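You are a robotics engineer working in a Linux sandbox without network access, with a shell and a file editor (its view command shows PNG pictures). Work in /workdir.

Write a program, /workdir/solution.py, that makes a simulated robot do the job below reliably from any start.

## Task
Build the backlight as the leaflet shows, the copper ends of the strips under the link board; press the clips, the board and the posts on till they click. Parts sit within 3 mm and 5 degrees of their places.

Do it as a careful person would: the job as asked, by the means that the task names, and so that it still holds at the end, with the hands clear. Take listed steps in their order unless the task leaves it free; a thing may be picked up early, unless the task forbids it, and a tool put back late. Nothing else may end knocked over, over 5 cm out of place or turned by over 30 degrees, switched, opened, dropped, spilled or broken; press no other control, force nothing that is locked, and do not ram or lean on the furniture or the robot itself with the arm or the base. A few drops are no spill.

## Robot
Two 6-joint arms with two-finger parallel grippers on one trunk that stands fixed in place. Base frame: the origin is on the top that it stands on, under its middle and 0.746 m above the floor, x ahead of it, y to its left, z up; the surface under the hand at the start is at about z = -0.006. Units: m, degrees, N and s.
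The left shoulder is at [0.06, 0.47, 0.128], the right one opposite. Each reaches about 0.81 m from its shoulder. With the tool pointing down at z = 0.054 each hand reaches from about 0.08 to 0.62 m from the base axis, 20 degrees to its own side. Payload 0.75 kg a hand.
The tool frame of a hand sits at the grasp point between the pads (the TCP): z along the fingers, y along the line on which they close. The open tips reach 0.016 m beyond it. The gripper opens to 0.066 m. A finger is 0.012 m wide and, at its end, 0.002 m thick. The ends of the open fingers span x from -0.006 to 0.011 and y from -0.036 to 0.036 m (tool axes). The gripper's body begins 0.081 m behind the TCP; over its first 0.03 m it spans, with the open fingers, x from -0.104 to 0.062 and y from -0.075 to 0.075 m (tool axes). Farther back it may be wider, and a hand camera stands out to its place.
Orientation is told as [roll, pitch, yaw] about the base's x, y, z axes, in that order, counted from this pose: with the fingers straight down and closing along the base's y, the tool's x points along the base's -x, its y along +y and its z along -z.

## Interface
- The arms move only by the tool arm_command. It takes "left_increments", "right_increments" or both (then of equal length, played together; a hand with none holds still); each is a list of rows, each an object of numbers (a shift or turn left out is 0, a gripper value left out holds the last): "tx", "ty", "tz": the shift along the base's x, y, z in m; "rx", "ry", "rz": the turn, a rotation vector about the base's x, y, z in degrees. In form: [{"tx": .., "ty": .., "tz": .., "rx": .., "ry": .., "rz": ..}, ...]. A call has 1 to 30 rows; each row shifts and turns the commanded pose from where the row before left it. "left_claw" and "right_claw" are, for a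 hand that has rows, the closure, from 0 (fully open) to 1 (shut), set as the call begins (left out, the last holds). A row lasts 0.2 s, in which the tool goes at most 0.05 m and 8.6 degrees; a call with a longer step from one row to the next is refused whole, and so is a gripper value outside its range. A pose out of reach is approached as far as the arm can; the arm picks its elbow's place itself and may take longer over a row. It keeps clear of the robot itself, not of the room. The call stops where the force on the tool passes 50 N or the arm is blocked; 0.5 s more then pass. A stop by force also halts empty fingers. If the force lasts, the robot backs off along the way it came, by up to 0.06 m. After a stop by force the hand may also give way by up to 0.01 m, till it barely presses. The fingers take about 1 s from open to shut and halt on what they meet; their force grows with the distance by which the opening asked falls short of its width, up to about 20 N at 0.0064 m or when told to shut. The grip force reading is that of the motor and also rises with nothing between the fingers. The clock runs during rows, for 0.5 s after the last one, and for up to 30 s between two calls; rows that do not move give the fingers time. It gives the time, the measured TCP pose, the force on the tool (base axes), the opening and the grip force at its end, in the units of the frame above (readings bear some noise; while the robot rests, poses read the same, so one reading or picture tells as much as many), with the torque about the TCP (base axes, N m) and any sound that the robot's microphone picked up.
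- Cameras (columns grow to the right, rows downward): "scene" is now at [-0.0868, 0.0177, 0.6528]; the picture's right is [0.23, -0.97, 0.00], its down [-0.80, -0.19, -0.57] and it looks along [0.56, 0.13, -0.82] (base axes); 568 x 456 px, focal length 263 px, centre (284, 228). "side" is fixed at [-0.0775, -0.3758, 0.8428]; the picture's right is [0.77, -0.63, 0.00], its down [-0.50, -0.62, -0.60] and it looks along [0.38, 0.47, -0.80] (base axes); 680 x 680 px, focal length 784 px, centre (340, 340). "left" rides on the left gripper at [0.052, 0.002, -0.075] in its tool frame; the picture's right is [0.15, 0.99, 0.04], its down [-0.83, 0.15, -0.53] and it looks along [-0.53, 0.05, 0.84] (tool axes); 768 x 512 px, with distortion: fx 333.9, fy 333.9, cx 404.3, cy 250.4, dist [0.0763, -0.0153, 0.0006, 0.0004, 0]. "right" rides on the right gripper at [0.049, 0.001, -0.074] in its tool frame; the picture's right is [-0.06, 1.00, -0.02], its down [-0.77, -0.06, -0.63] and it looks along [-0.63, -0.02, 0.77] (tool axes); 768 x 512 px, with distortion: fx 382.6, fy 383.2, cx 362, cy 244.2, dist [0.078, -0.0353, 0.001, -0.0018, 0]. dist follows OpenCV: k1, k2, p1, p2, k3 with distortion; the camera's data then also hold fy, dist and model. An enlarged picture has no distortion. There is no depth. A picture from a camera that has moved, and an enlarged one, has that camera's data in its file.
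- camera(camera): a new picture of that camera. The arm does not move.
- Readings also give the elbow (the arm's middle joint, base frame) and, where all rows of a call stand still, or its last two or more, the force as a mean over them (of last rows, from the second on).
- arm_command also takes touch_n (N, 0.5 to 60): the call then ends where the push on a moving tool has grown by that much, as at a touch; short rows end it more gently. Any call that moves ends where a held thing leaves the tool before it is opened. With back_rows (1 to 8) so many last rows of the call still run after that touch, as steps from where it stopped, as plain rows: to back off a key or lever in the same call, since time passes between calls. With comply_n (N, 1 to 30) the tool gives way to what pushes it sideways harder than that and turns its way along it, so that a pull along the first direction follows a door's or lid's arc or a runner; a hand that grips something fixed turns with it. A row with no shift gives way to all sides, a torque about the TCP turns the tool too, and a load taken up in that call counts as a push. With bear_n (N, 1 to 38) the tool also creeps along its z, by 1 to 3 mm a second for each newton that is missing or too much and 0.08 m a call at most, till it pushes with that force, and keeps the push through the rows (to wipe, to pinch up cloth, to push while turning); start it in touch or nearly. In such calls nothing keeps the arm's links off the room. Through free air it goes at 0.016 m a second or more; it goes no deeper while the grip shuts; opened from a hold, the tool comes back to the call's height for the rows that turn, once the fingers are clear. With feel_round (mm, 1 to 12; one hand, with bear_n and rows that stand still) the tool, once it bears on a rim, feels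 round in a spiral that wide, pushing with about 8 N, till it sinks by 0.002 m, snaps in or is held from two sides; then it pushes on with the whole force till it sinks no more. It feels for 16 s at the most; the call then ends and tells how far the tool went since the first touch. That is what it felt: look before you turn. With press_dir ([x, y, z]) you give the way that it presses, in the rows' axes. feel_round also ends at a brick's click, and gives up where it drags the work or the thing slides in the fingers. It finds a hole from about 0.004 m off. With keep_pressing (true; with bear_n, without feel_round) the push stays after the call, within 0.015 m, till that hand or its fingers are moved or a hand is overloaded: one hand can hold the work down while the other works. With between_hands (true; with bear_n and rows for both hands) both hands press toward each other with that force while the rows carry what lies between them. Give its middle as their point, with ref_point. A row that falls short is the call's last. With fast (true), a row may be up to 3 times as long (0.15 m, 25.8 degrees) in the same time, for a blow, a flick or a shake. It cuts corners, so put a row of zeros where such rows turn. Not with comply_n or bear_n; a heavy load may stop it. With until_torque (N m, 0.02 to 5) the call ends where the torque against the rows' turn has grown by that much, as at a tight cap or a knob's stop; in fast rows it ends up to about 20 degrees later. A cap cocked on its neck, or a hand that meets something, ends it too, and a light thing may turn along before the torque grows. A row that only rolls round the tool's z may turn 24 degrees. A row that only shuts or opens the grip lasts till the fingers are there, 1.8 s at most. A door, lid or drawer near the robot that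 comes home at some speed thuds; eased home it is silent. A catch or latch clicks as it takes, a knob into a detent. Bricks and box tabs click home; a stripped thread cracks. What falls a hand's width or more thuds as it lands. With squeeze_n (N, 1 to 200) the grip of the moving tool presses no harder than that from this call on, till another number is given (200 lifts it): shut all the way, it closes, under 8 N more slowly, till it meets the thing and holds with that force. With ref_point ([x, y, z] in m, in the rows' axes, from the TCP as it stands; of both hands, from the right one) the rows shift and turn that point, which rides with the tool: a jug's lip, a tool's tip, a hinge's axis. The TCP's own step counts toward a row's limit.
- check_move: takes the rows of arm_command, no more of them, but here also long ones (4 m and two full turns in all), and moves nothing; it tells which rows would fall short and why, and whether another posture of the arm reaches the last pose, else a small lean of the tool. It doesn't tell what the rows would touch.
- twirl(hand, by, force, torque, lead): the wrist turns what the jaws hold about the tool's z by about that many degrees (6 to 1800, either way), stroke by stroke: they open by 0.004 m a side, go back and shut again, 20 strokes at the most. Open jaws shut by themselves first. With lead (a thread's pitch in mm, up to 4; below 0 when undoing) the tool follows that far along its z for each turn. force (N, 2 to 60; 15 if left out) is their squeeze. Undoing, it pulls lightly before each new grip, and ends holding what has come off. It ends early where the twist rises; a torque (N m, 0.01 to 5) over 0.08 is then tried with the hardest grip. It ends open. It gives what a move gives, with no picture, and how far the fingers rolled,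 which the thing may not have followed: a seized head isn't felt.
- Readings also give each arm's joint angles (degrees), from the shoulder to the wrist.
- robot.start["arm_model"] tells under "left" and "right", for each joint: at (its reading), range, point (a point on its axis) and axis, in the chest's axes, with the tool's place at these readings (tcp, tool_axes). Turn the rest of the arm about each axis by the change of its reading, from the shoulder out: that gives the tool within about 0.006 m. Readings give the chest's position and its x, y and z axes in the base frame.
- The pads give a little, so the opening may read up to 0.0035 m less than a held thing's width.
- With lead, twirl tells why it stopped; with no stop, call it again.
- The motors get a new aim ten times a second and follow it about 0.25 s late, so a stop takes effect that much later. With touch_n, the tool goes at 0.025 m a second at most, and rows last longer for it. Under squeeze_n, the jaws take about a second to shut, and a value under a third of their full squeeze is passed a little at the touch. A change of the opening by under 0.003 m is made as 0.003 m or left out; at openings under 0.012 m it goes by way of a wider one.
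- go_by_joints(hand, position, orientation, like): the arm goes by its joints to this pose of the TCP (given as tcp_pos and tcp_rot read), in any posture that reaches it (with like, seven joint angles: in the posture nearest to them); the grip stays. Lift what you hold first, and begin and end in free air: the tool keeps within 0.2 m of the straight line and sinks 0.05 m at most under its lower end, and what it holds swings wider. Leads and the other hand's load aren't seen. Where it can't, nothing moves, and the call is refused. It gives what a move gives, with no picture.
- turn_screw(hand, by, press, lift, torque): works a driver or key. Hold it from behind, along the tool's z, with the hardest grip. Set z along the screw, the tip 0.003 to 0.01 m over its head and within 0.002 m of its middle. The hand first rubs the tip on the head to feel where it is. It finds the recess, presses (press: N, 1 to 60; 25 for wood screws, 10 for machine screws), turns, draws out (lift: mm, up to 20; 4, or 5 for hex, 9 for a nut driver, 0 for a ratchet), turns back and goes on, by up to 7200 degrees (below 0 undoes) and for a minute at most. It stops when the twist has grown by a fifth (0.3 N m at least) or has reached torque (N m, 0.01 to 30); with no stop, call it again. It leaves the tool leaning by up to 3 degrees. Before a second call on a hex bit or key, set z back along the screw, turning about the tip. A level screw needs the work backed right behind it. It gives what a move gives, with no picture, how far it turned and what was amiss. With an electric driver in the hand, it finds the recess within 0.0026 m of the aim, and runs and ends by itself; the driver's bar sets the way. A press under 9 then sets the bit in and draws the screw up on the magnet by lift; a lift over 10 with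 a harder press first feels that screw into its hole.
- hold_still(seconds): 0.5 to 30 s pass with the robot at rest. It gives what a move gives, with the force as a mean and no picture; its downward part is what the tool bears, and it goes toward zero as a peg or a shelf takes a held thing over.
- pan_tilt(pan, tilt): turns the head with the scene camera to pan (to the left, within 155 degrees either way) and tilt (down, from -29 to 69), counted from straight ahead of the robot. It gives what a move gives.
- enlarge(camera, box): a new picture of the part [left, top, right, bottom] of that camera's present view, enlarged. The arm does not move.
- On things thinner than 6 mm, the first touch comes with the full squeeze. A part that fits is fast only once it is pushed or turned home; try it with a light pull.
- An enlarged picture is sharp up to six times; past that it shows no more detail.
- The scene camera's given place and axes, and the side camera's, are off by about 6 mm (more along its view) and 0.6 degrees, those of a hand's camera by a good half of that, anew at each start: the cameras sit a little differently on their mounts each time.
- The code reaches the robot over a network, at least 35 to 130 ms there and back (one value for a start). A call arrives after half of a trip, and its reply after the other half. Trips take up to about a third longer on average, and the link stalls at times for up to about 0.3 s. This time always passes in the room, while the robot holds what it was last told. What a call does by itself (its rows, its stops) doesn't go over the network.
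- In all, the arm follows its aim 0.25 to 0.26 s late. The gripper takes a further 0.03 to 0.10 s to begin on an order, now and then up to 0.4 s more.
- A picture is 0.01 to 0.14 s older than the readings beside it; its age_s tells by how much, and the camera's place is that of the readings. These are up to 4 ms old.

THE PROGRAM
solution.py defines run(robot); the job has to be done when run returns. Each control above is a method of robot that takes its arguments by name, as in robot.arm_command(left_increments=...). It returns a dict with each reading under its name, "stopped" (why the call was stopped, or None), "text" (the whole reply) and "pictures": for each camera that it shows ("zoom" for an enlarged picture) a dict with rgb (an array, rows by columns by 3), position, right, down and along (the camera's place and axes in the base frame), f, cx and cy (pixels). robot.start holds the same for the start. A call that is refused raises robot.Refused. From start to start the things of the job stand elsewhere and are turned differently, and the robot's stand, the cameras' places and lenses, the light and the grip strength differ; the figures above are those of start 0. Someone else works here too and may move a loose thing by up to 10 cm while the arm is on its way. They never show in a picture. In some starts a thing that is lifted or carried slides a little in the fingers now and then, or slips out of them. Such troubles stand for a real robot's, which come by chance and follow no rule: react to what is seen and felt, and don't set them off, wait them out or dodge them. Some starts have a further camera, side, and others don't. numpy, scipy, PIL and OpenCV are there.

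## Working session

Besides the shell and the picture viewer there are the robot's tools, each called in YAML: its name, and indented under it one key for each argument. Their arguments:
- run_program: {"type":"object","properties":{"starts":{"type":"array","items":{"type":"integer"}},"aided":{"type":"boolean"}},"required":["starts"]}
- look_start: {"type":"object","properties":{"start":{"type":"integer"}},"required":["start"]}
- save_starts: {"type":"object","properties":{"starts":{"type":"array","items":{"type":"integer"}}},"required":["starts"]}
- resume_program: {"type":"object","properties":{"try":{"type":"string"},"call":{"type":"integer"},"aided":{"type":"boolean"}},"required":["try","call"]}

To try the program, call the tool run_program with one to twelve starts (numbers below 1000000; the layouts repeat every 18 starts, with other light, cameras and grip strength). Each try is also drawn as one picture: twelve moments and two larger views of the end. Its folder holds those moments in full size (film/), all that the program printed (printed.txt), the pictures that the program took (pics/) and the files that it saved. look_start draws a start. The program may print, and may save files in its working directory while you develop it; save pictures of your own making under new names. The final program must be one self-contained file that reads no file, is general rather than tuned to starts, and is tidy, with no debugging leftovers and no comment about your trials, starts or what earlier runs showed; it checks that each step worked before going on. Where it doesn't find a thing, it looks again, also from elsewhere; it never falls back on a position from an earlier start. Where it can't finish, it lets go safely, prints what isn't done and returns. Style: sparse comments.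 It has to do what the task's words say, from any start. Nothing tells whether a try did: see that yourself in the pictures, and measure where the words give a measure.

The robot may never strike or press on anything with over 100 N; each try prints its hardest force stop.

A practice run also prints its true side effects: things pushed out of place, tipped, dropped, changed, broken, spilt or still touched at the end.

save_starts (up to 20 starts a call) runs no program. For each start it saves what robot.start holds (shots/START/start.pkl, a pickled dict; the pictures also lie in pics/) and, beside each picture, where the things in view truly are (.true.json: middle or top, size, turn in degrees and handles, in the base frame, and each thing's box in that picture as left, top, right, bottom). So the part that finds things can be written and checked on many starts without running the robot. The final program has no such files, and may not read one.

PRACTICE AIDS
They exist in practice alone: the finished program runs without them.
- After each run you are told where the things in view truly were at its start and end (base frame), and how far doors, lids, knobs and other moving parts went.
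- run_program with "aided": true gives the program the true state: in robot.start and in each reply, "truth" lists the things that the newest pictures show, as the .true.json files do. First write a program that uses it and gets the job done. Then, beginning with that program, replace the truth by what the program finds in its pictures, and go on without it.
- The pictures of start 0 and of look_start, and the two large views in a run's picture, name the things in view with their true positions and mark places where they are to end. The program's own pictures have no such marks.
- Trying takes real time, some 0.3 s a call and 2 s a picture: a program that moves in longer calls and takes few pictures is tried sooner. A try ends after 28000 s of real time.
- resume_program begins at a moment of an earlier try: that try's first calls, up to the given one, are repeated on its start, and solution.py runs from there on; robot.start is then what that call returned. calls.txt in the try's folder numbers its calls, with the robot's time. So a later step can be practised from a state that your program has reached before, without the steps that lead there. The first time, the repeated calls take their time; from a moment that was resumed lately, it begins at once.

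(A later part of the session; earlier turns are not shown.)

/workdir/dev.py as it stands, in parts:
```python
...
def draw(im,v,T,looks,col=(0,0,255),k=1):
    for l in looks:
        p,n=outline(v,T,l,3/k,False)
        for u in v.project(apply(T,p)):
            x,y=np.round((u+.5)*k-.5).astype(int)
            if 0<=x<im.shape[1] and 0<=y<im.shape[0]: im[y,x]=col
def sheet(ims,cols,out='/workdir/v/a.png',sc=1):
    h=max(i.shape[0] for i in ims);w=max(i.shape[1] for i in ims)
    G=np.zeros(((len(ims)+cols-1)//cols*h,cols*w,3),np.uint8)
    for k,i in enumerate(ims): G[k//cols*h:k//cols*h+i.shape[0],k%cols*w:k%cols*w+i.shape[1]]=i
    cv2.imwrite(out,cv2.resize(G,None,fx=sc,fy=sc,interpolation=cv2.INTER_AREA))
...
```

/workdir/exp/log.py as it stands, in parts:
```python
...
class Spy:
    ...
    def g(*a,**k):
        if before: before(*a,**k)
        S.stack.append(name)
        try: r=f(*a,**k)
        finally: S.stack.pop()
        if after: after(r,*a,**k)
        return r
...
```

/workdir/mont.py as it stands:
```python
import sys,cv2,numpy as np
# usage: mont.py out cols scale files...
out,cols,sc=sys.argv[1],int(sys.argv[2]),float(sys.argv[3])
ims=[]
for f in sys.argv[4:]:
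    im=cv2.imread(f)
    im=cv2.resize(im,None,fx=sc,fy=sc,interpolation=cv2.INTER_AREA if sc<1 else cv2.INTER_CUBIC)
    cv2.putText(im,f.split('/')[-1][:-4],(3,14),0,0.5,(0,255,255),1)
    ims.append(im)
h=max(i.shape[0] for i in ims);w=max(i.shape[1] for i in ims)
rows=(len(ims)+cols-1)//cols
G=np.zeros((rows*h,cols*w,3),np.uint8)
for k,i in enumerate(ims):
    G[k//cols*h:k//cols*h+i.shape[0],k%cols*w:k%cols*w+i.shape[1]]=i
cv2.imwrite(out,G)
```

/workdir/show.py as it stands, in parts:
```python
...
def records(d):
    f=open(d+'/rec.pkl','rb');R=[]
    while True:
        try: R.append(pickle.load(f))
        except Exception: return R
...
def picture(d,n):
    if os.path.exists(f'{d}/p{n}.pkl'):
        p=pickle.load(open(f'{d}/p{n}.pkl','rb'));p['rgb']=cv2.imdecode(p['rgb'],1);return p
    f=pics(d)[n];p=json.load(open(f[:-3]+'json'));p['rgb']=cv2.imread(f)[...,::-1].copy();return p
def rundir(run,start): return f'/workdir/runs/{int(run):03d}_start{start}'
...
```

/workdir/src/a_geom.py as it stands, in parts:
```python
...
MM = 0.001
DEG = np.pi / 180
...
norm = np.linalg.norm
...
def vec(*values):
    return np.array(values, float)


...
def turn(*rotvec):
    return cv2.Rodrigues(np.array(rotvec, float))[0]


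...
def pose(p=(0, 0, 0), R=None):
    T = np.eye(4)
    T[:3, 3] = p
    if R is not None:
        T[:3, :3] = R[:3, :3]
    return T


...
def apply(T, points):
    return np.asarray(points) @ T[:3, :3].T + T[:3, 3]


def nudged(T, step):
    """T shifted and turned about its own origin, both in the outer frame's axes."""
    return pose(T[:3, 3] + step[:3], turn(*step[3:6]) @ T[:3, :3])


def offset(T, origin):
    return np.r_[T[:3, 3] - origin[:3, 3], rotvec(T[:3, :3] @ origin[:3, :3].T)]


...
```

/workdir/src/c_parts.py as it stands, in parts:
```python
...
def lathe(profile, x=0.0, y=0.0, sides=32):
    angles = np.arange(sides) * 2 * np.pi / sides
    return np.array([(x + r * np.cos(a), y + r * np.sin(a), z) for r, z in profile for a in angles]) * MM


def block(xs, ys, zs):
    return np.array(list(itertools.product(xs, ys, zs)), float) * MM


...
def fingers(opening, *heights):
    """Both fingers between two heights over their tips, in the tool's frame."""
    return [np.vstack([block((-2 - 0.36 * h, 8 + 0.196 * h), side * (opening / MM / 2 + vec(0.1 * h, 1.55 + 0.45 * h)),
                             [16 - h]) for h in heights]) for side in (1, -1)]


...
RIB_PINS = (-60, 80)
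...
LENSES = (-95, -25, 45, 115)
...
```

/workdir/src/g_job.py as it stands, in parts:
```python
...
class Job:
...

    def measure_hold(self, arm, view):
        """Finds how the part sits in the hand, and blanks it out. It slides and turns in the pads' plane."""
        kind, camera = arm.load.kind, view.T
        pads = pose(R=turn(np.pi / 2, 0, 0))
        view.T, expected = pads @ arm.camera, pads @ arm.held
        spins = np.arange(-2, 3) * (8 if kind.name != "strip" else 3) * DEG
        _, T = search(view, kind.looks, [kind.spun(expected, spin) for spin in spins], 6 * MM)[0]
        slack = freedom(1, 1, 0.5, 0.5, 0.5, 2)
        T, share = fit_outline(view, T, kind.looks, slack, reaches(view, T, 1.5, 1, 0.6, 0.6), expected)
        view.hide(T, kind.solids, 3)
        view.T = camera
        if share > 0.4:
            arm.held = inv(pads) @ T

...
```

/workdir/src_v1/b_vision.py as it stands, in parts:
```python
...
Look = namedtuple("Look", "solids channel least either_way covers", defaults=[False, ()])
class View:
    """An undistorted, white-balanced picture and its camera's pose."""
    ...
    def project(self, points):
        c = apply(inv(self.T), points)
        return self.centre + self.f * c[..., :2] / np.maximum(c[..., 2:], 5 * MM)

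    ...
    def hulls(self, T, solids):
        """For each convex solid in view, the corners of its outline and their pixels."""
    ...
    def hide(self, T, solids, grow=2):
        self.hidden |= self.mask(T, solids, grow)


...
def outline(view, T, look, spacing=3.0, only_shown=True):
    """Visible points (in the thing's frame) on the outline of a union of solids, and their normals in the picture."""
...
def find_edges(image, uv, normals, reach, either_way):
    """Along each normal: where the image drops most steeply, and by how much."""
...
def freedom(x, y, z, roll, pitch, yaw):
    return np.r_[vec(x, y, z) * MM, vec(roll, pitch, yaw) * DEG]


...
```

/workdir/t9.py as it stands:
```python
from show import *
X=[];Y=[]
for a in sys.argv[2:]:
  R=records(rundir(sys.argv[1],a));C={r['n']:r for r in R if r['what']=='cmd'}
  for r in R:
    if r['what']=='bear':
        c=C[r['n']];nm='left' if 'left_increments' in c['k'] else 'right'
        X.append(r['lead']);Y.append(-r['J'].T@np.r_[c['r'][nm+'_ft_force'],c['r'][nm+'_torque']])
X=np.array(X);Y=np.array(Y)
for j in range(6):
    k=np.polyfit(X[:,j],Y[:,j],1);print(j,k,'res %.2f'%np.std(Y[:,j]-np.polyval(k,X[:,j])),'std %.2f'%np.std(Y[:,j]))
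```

View /workdir/v/a.png

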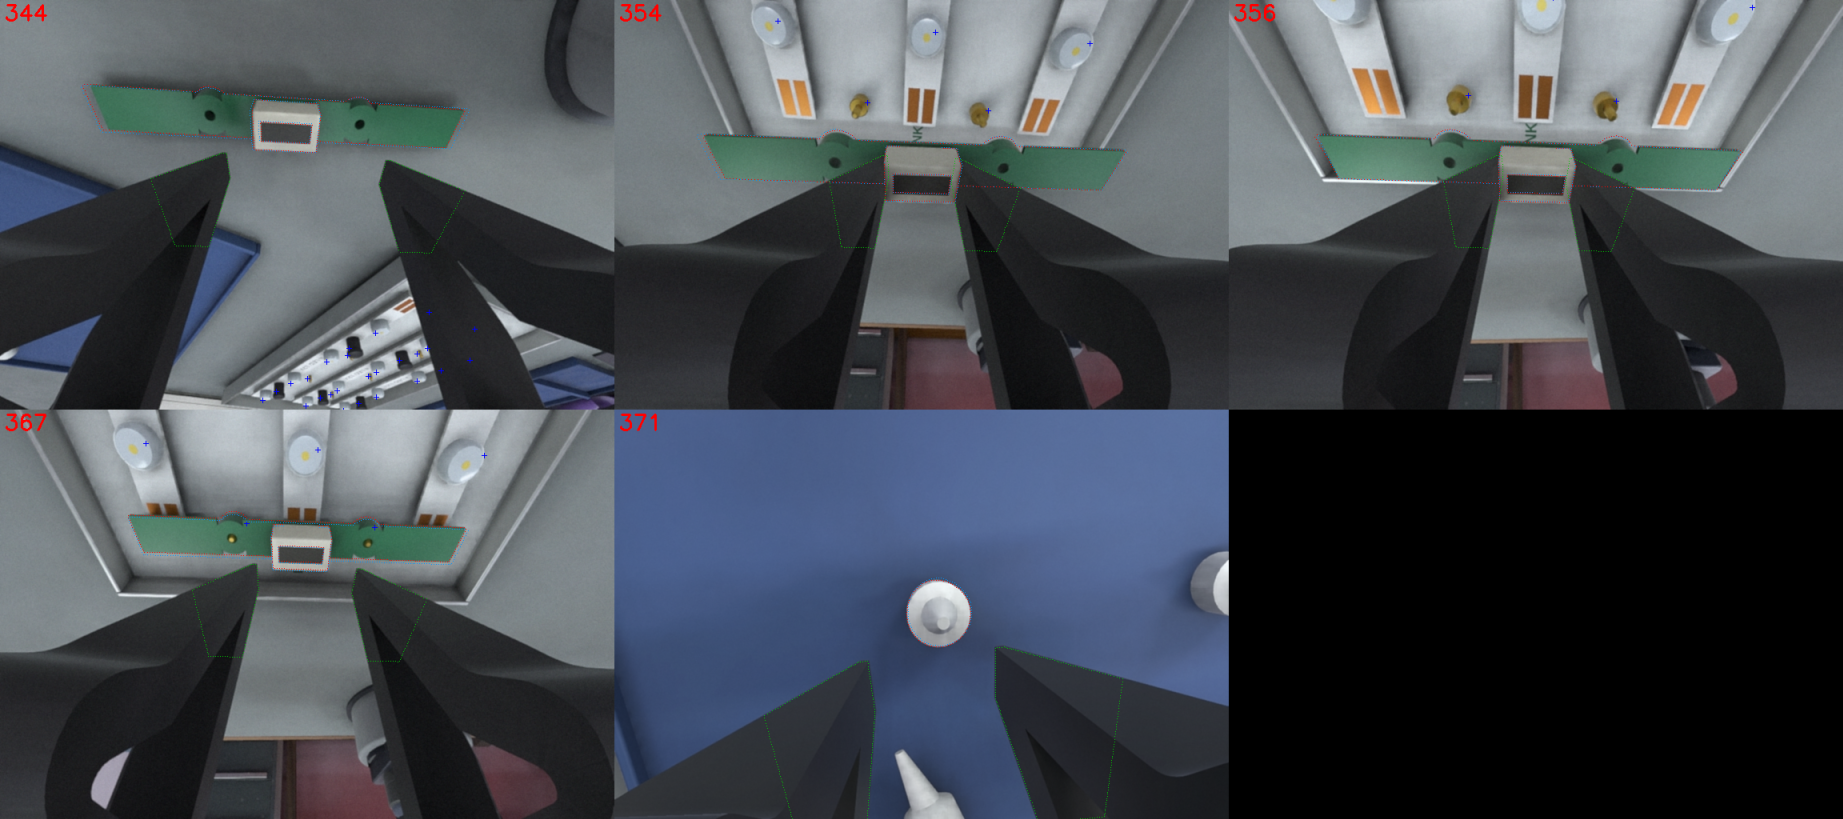

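```bash
cd /workdir && cat > ba2.py <<'EOF'
from show import *
def sdist(v,T,S,uv):
    D=[]
    for _,a in v.hulls(T,S):
        d=np.roll(a,-1,0)-a; n=np.c_[d[:,1],-d[:,0]]/(norm(d,axis=1)[:,None]+1e-12)
        D.append((uv@n.T-(n*a).sum(1)).max(1))
    return np.min(D,0) if D else np.zeros(len(uv))
def scaled(L,s): return [l._replace(solids=[a*s for a in l.solids],covers=[a*s for a in l.covers]) for l in L]
def ba(E,P,model,reaches=(6,4,3,3,3,3)):
    # E: list of dict(v,T,s,fr)
    keys=list(P);N=len(keys)
    for e in E: e['T0']=e['T']
    for reach in reaches:
        A=np.zeros((N+6*len(E),)*2);g=np.zeros(len(A));rs=[]
        for i,e in enumerate(E):
            v,T=e['v'],e['T'];L=scaled(model(P),e['s']);o=[]
            for l in L:
                X,n=outline(v,T,l);uv=v.project(apply(T,X));d,k=find_edges(getattr(v,l.channel),uv,n,reach,l.either_way);o.append((uv+n*d[:,None])[k>l.least])
            res=lambda T,L:np.concatenate([sdist(v,T,l.solids,u) for l,u in zip(L,o)])
            r=res(T,L);rs.append(r);J=np.zeros((len(r),len(A)))
            for j,k in enumerate(keys): J[:,j]=(res(T,scaled(model({**P,k:P[k]+.01}),e['s']))-r)/.01
            for j in range(6): J[:,N+6*i+j]=(res(nudged(T,np.eye(6)[j]*1e-5),L)-r)/1e-5
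            w=1/(1+(r/(0.2*reach))**2);A+=J.T@(J*w[:,None]);g+=J.T@(r*w)
            k=np.arange(N+6*i,N+6*i+6);A[k,k]+=e['fr']**-2;g[k]+=offset(T,e['T0'])/e['fr']**2
        A[range(N),range(N)]+=4
        x=-np.linalg.solve(A,g)
        for j,k in enumerate(keys): P[k]+=x[j]
        for i,e in enumerate(E): e['T']=nudged(e['T'],x[N+6*i:N+6*i+6])
    print(len(E),'res',round(float(np.median(np.abs(np.concatenate(rs)))),2),{k:round(float(v),2) for k,v in P.items()})
def gather(run,starts,kind,where):
    E=[]
    for s in starts:
        d=rundir(run,s)
        for r in records(d):
            if r['what']=='outline' and r['kind']==kind and r['where'][-1] in where:
                p=picture(d,r['n']);v=View(p,r['cam']);tool=pose(R=turn(np.pi/2,0,0)) if r['where'][-1]=='measure_hold' else r['tool']
                v.hide(tool,fingers(r['w'],0,80),3);E.append(dict(v=v,T=r['T'],E=r['T0'],s=r['scale'],p=p,where=r['where'][-1],id=(s,r['n']),share=r['share']))
    return E
def crops(E,model,k=3,half=60,cols=6):
    ims=[]
    for e in E:
        L=scaled(model,e['s']);im=cv2.resize(e['p']['rgb'][...,::-1],None,fx=k,fy=k,interpolation=cv2.INTER_CUBIC);draw(im,e['v'],e['T'],L,k=k)
        c=(e['v'].project(apply(e['T'],np.vstack(L[0].solids)).mean(0))*k).astype(int);h=half*k
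        im=np.pad(im,((h,h),(h,h),(0,0)))[c[1]:c[1]+2*h,c[0]:c[0]+2*h].copy();cv2.putText(im,'%d:%d'%e['id'],(3,16),0,.6,(0,0,255));ims.append(im)
    sheet(ims,cols)
EOF
cat > t10.py <<'EOF'
from ba2 import *
clip=lambda p:[Look([lathe([(p['r0'],0),(p['r1'],p['h'])]),lathe([(p['R']-p['c'],p['h']),(p['R'],p['h']+p['c']),(p['R'],p['H']-p['c']),(p['R']-p['c'],p['H'])])],'black',.08)]
E=[e for e in gather(11,(1,2,3),'clip',('inspect','is_seated')) if e['share']>.8]
for e in E:
    if e['where']=='is_seated': e['T']=pose((*e['T'][:2,3],e['E'][2,3]),e['E']);e['fr']=freedom(2,2,.2,.2,.2,.1)
    else: e['T']=pose(e['T'][:3,3]);e['fr']=freedom(5,5,9,.3,.3,.1)
P=dict(r0=6.7,r1=6.7,h=11,R=7.5,H=15,c=.3);ba(E,P,clip)
print('inspect dz',np.array([offset(e['T'],e['E'])[2]*1e3 for e in E if e['where']=='inspect']))
crops(E[::3][:10],clip(P),k=2,half=90,cols=5)
post=lambda p:[Look([lathe([(p['R']-p['c'],0),(p['R'],p['c']),(p['R'],p['h']-p['c']),(p['R']-p['c'],p['h'])]),lathe([(p['r0'],p['h']),(p['r1'],p['H'])])],'white',.04,True)]
E=[e for e in gather(11,(2,),'post',('inspect',))if e['share']>.8]
for e in E: e['fr']=freedom(3,3,1,1,1,3)
P=dict(r0=4.4,r1=1.2,h=11,R=7,H=28,c=.2);ba(E,P,post)
def board(p):
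    plate=block((-9,9),(-78,78),(p['z0'],11));con=block((-p['cx'],p['cx']),(-p['cy'],p['cy']),(11,p['H']))
    return [Look([plate]+[lathe([(p['R'],p['zb']),(p['R'],11)],0,y) for y in(-33,33)],'green',.05,covers=[con]),Look([con],'white',.08),Look([block((-p['wx'],p['wx']),(-p['wy'],p['wy']),[p['H']])]+[lathe([(p['r'],p['zh'])],0,y) for y in(-33,33)],'black',.1)]
E=gather(11,(2,),'board',('inspect','is_seated','measure_hold'))+gather(11,(3,),'board',('inspect','measure_hold'))[:4]
for e in E: e['fr']=freedom(5,5,5,5,5,5)
P=dict(z0=9.4,cx=8,cy=13,H=23,R=7,zb=0,wx=4,wy=10,r=2.2,zh=11);ba(E,P,board,(25,20,12,8,6,4,3,3,3))
for e in E: o=offset(e['T'],e['E']);print(e['id'],e['where'],o[:3]/MM,o[3:]/DEG)
EOF
python3 t10.py
```

```text
33 res 0.09 {'r0': 6.44, 'r1': 6.37, 'h': 10.66, 'R': 7.47, 'H': 14.77, 'c': 0.57}
inspect dz [ -1.8  -2.0  -2.1  -1.2  -1.9  -0.7  -2.2  -2.3  -0.1  -2.2  -1.2  -0.9  -1.6  -1.0  -0.3  -1.5  -0.2  -0.8  -0.1]
10 res 0.09 {'r0': 4.33, 'r1': 1.22, 'h': 11.5, 'R': 6.98, 'H': 27.97, 'c': 0.29}
9 res 0.22 {'z0': 9.45, 'cx': 7.73, 'cy': 12.94, 'H': 24.88, 'R': 8.21, 'zb': 1.98, 'wx': 4.02, 'wy': 10.0, 'r': 2.25, 'zh': 10.96}
(2, 324) inspect [ -0.5   7.6  -2.6] [  2.7  -0.2   1.7]
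(2, 344) inspect [  0.7   1.0  -4.0] [ -0.1   0.5  -0.3]
(2, 354) measure_hold [ -1.2  -1.5   0.2] [ -0.8   0.4  -2.2]
(2, 356) measure_hold [ -0.2  -0.1  -0.0] [ -0.1   0.1  -1.8]
(2, 367) is_seated [  0.5   0.1  -1.9] [  0.6  -1.2  -0.3]
(3, 354) inspect [ -0.2   0.5  -4.2] [ -0.3   0.2   0.0]
(3, 368) inspect [  0.7  -0.4  -2.3] [ -0.4   0.4  -0.1]
(3, 375) measure_hold [ -0.3  -0.3  -0.3] [  1.2   0.2  -2.2]
(3, 378) measure_hold [ -1.6  -2.5  -0.7] [  1.2  -0.8  -2.6]
```

View /workdir/v/a.png

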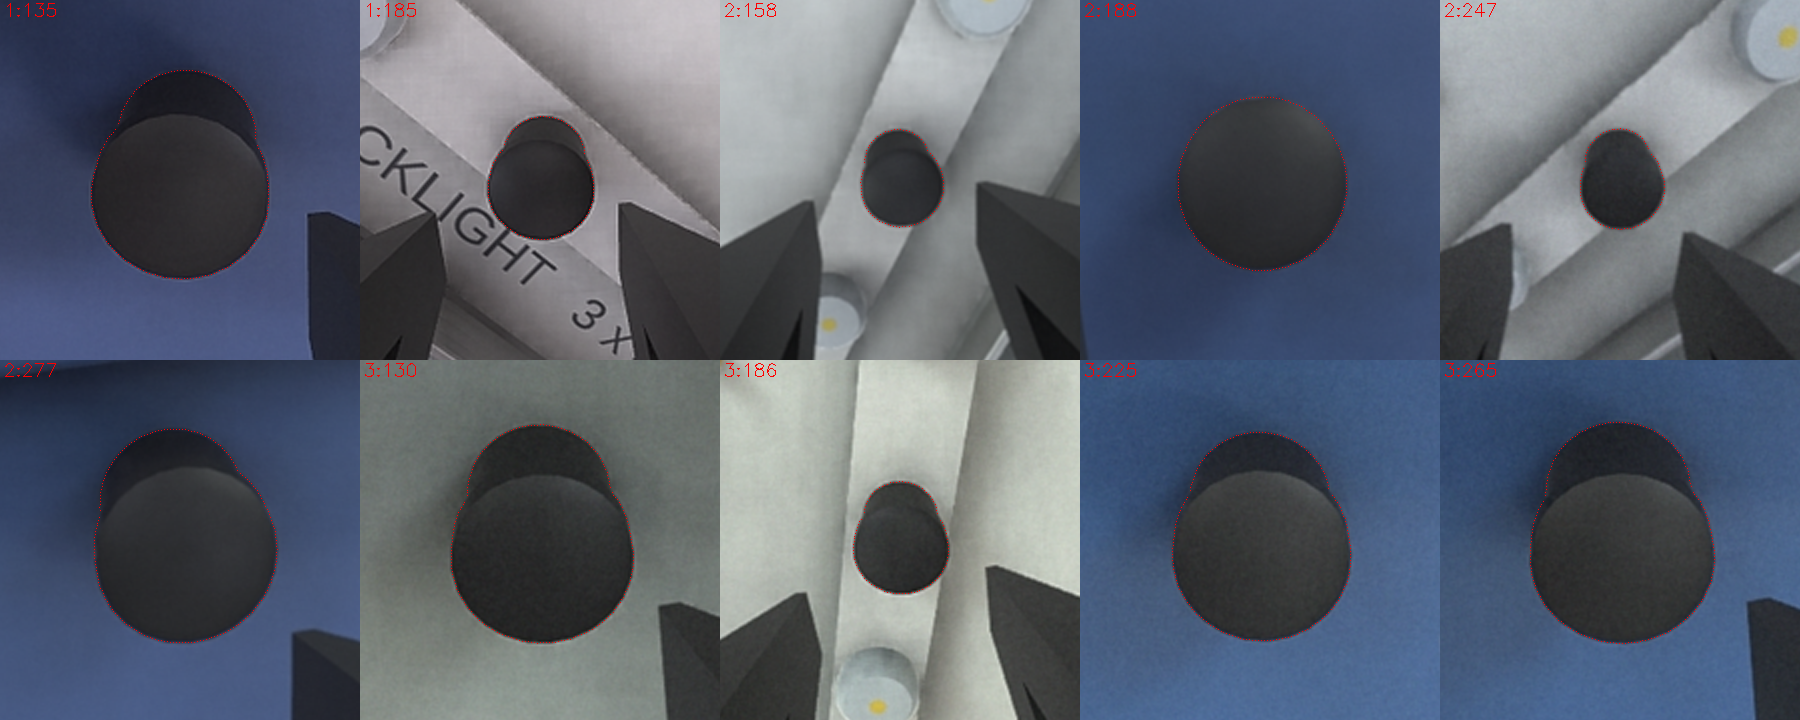

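```bash
cd /workdir
python3 show.py 11 4 62 c=1; cp v/a.png v/b.png; python3 show.py 11 7 118 c=1; python3 mont.py v/c.png 2 1 v/b.png v/a.png; grep -h " 62 " runs/011_start4/log.txt | head -4;  grep -h " 118 " runs/011_start7/log.txt | head -4; cat > t11.py <<'EOF'
from show import *
for s in sys.argv[2:]:
  R=records(rundir(sys.argv[1],s))
  for nm in('left','right'):
    F=np.array([r['r'][nm+'_ft_force'] for r in R if r['what']=='cmd' and nm+'_increments' in r['k'] and ('fly' in r['where'] or 'settle' in r['where'])])
    print(s,nm,len(F),'Fz',np.percentile(F[:,2],[50,90,99,100]),'|F|',np.percentile(norm(F,axis=1),[50,90,99,100]))
EOF
python3 t11.py 11 1 2 3 4 5 7; python3 t9.py 11 1 2 3 5 7; cat > t10.py <<'EOF'
from ba2 import *
def strip(p):
    L=[lathe([(p['R'],2),(p['R'],p['h']),(p['r'],p['h2']),(2,p['H'])],x+p['dx']) for x in LENSES]
    return [Look([block((-138,142),(-p['w'],p['w']),(0,2))]+L,'white',.08,True),Look([block((p['c0'],p['c1']),s*vec(p['y0'],p['y1']),[2]) for s in(1,-1)],'copper',.08,covers=L),Look([lathe([(p['rh'],p['zh'])],x) for x in RIB_PINS],'black',.1,covers=L),Look([lathe([(p['rd'],p['H'])],x+p['dx']) for x in LENSES],'yellow',.1)]
E=[e for e in gather(11,(1,2,3,5),'strip',('inspect','is_seated')) if e['share']>.7]
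for e in E:
    if e['where']=='is_seated': e['T']=pose((*e['T'][:2,3],e['E'][2,3]),e['E']);e['fr']=freedom(2,2,.1,.1,.1,.5)
    else: e['fr']=freedom(5,5,9,.3,.3,1)
P=dict(R=8,h=6,r=6,h2=9,H=10.5,dx=0,w=9,c0=-136,c1=-118,y0=1,y1=7,rh=2.2,zh=2,rd=2);ba(E,P,strip,(5,3,3,3))
print('inspect dz',np.array([offset(e['T'],e['E'])[2]*1e3 for e in E if e['where']=='inspect']))
EOF
python3 t10.py
```

```text
  98  62    search strip 0.28 [-2.0 -4.5 0.0][0.0 0.0 -3.0]
  98  62    outline measure_hold strip 0.31 [0.3 0.1 0.3][0.0 -0.1 0.0]
  98  62    marks 2 [0.2 0.1 0.2][-0.0 0.0 -0.2]
  98  62 SETBACK the pan is not where it was ['add', 'fit']
 185 118    search strip 0.06 [-1.0 3.4 0.0][0.0 -0.0 -3.0]
 185 118    outline measure_hold strip 0.24 [-0.6 0.5 -0.5][0.0 -4.6 0.2]
 185 118    marks 1 [-0.1 0.1 0.0][-0.0 -0.0 -0.0]
 185 118 SETBACK the pan is not where it was ['add', 'fit', 'aim']
1 left 43 Fz [  0.5   2.2   2.9   3.3] |F| [  3.1   6.6   7.9   8.4]
1 right 54 Fz [ -0.3   1.6   2.3   2.4] |F| [  4.4   8.4  13.1  13.1]
2 left 157 Fz [  0.5  16.8  30.9  35.7] |F| [  3.8  17.4  31.1  40.7]
2 right 157 Fz [  0.4   2.8  19.3  20.7] |F| [  4.1  10.8  19.5  22.4]
3 left 226 Fz [  1.1   6.7  11.8  12.4] |F| [  3.7   7.4  12.8  13.7]
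3 right 69 Fz [  0.7   2.1   2.4   2.5] |F| [  3.3   8.2  11.3  12.8]
4 left 42 Fz [ -0.4   1.9   2.3   2.5] |F| [  3.6   5.6   6.8   7.0]
4 right 7 Fz [  0.0   2.7   3.1   3.2] |F| [  6.3  11.7  12.2  12.2]
5 left 33 Fz [  0.2   2.1   2.3   2.4] |F| [  4.5   6.4   7.1   7.3]
5 right 32 Fz [ -0.2   2.0   2.6   2.6] |F| [  4.7   9.9  13.6  14.0]
7 left 44 Fz [ -0.2   1.7   2.8   3.4] |F| [  3.6   6.7   9.0   9.8]
7 right 58 Fz [ -0.6   1.5   2.7   2.7] |F| [  4.7   9.0  13.3  15.0]
0 [ 13.5   0.1] res 0.29 std 0.29
1 [223.7  -0.2] res 1.22 std 5.52
2 [264.8   0.2] res 1.66 std 3.72
3 [ 56.7   0.0] res 0.12 std 0.37
4 [112.8   0.1] res 0.58 std 1.07
5 [ -2.0   0.0] res 0.05 std 0.05
24 res 0.11 {'R': 8.0, 'h': 6.0, 'r': 6.0, 'h2': 9.0, 'H': 10.39, 'dx': -0.07, 'w': 9.01, 'c0': -135.39, 'c1': -118.25, 'y0': 1.31, 'y1': 6.72, 'rh': 2.45, 'zh': 1.51, 'rd': 1.39}
inspect dz [  0.1   0.2   0.3   2.0   2.3   2.6  -0.0   0.2   0.2  -2.2  -1.6  -2.1]
```

View /workdir/v/c.png

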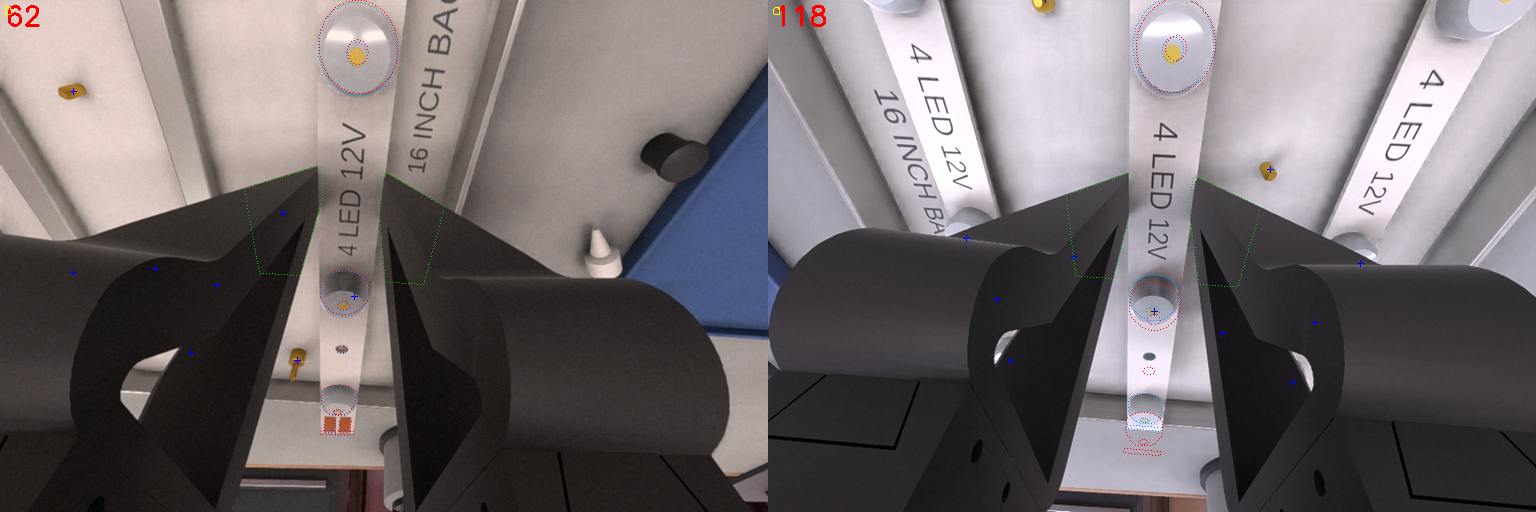

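```bash
cd /workdir && ls src exp && wc -l src/*.py
```

```text
exp:
base.py
e1.py
e2.py
e3.py
e4.py
e5.py
e6.py
e7.py
log.py

src:
a_geom.py
b_vision.py
c_parts.py
d_arm.py
e_bench.py
f_plan.py
g_job.py
  118 src/a_geom.py
  229 src/b_vision.py
  176 src/c_parts.py
  171 src/d_arm.py
  195 src/e_bench.py
  148 src/f_plan.py
  342 src/g_job.py
 1379 total
```

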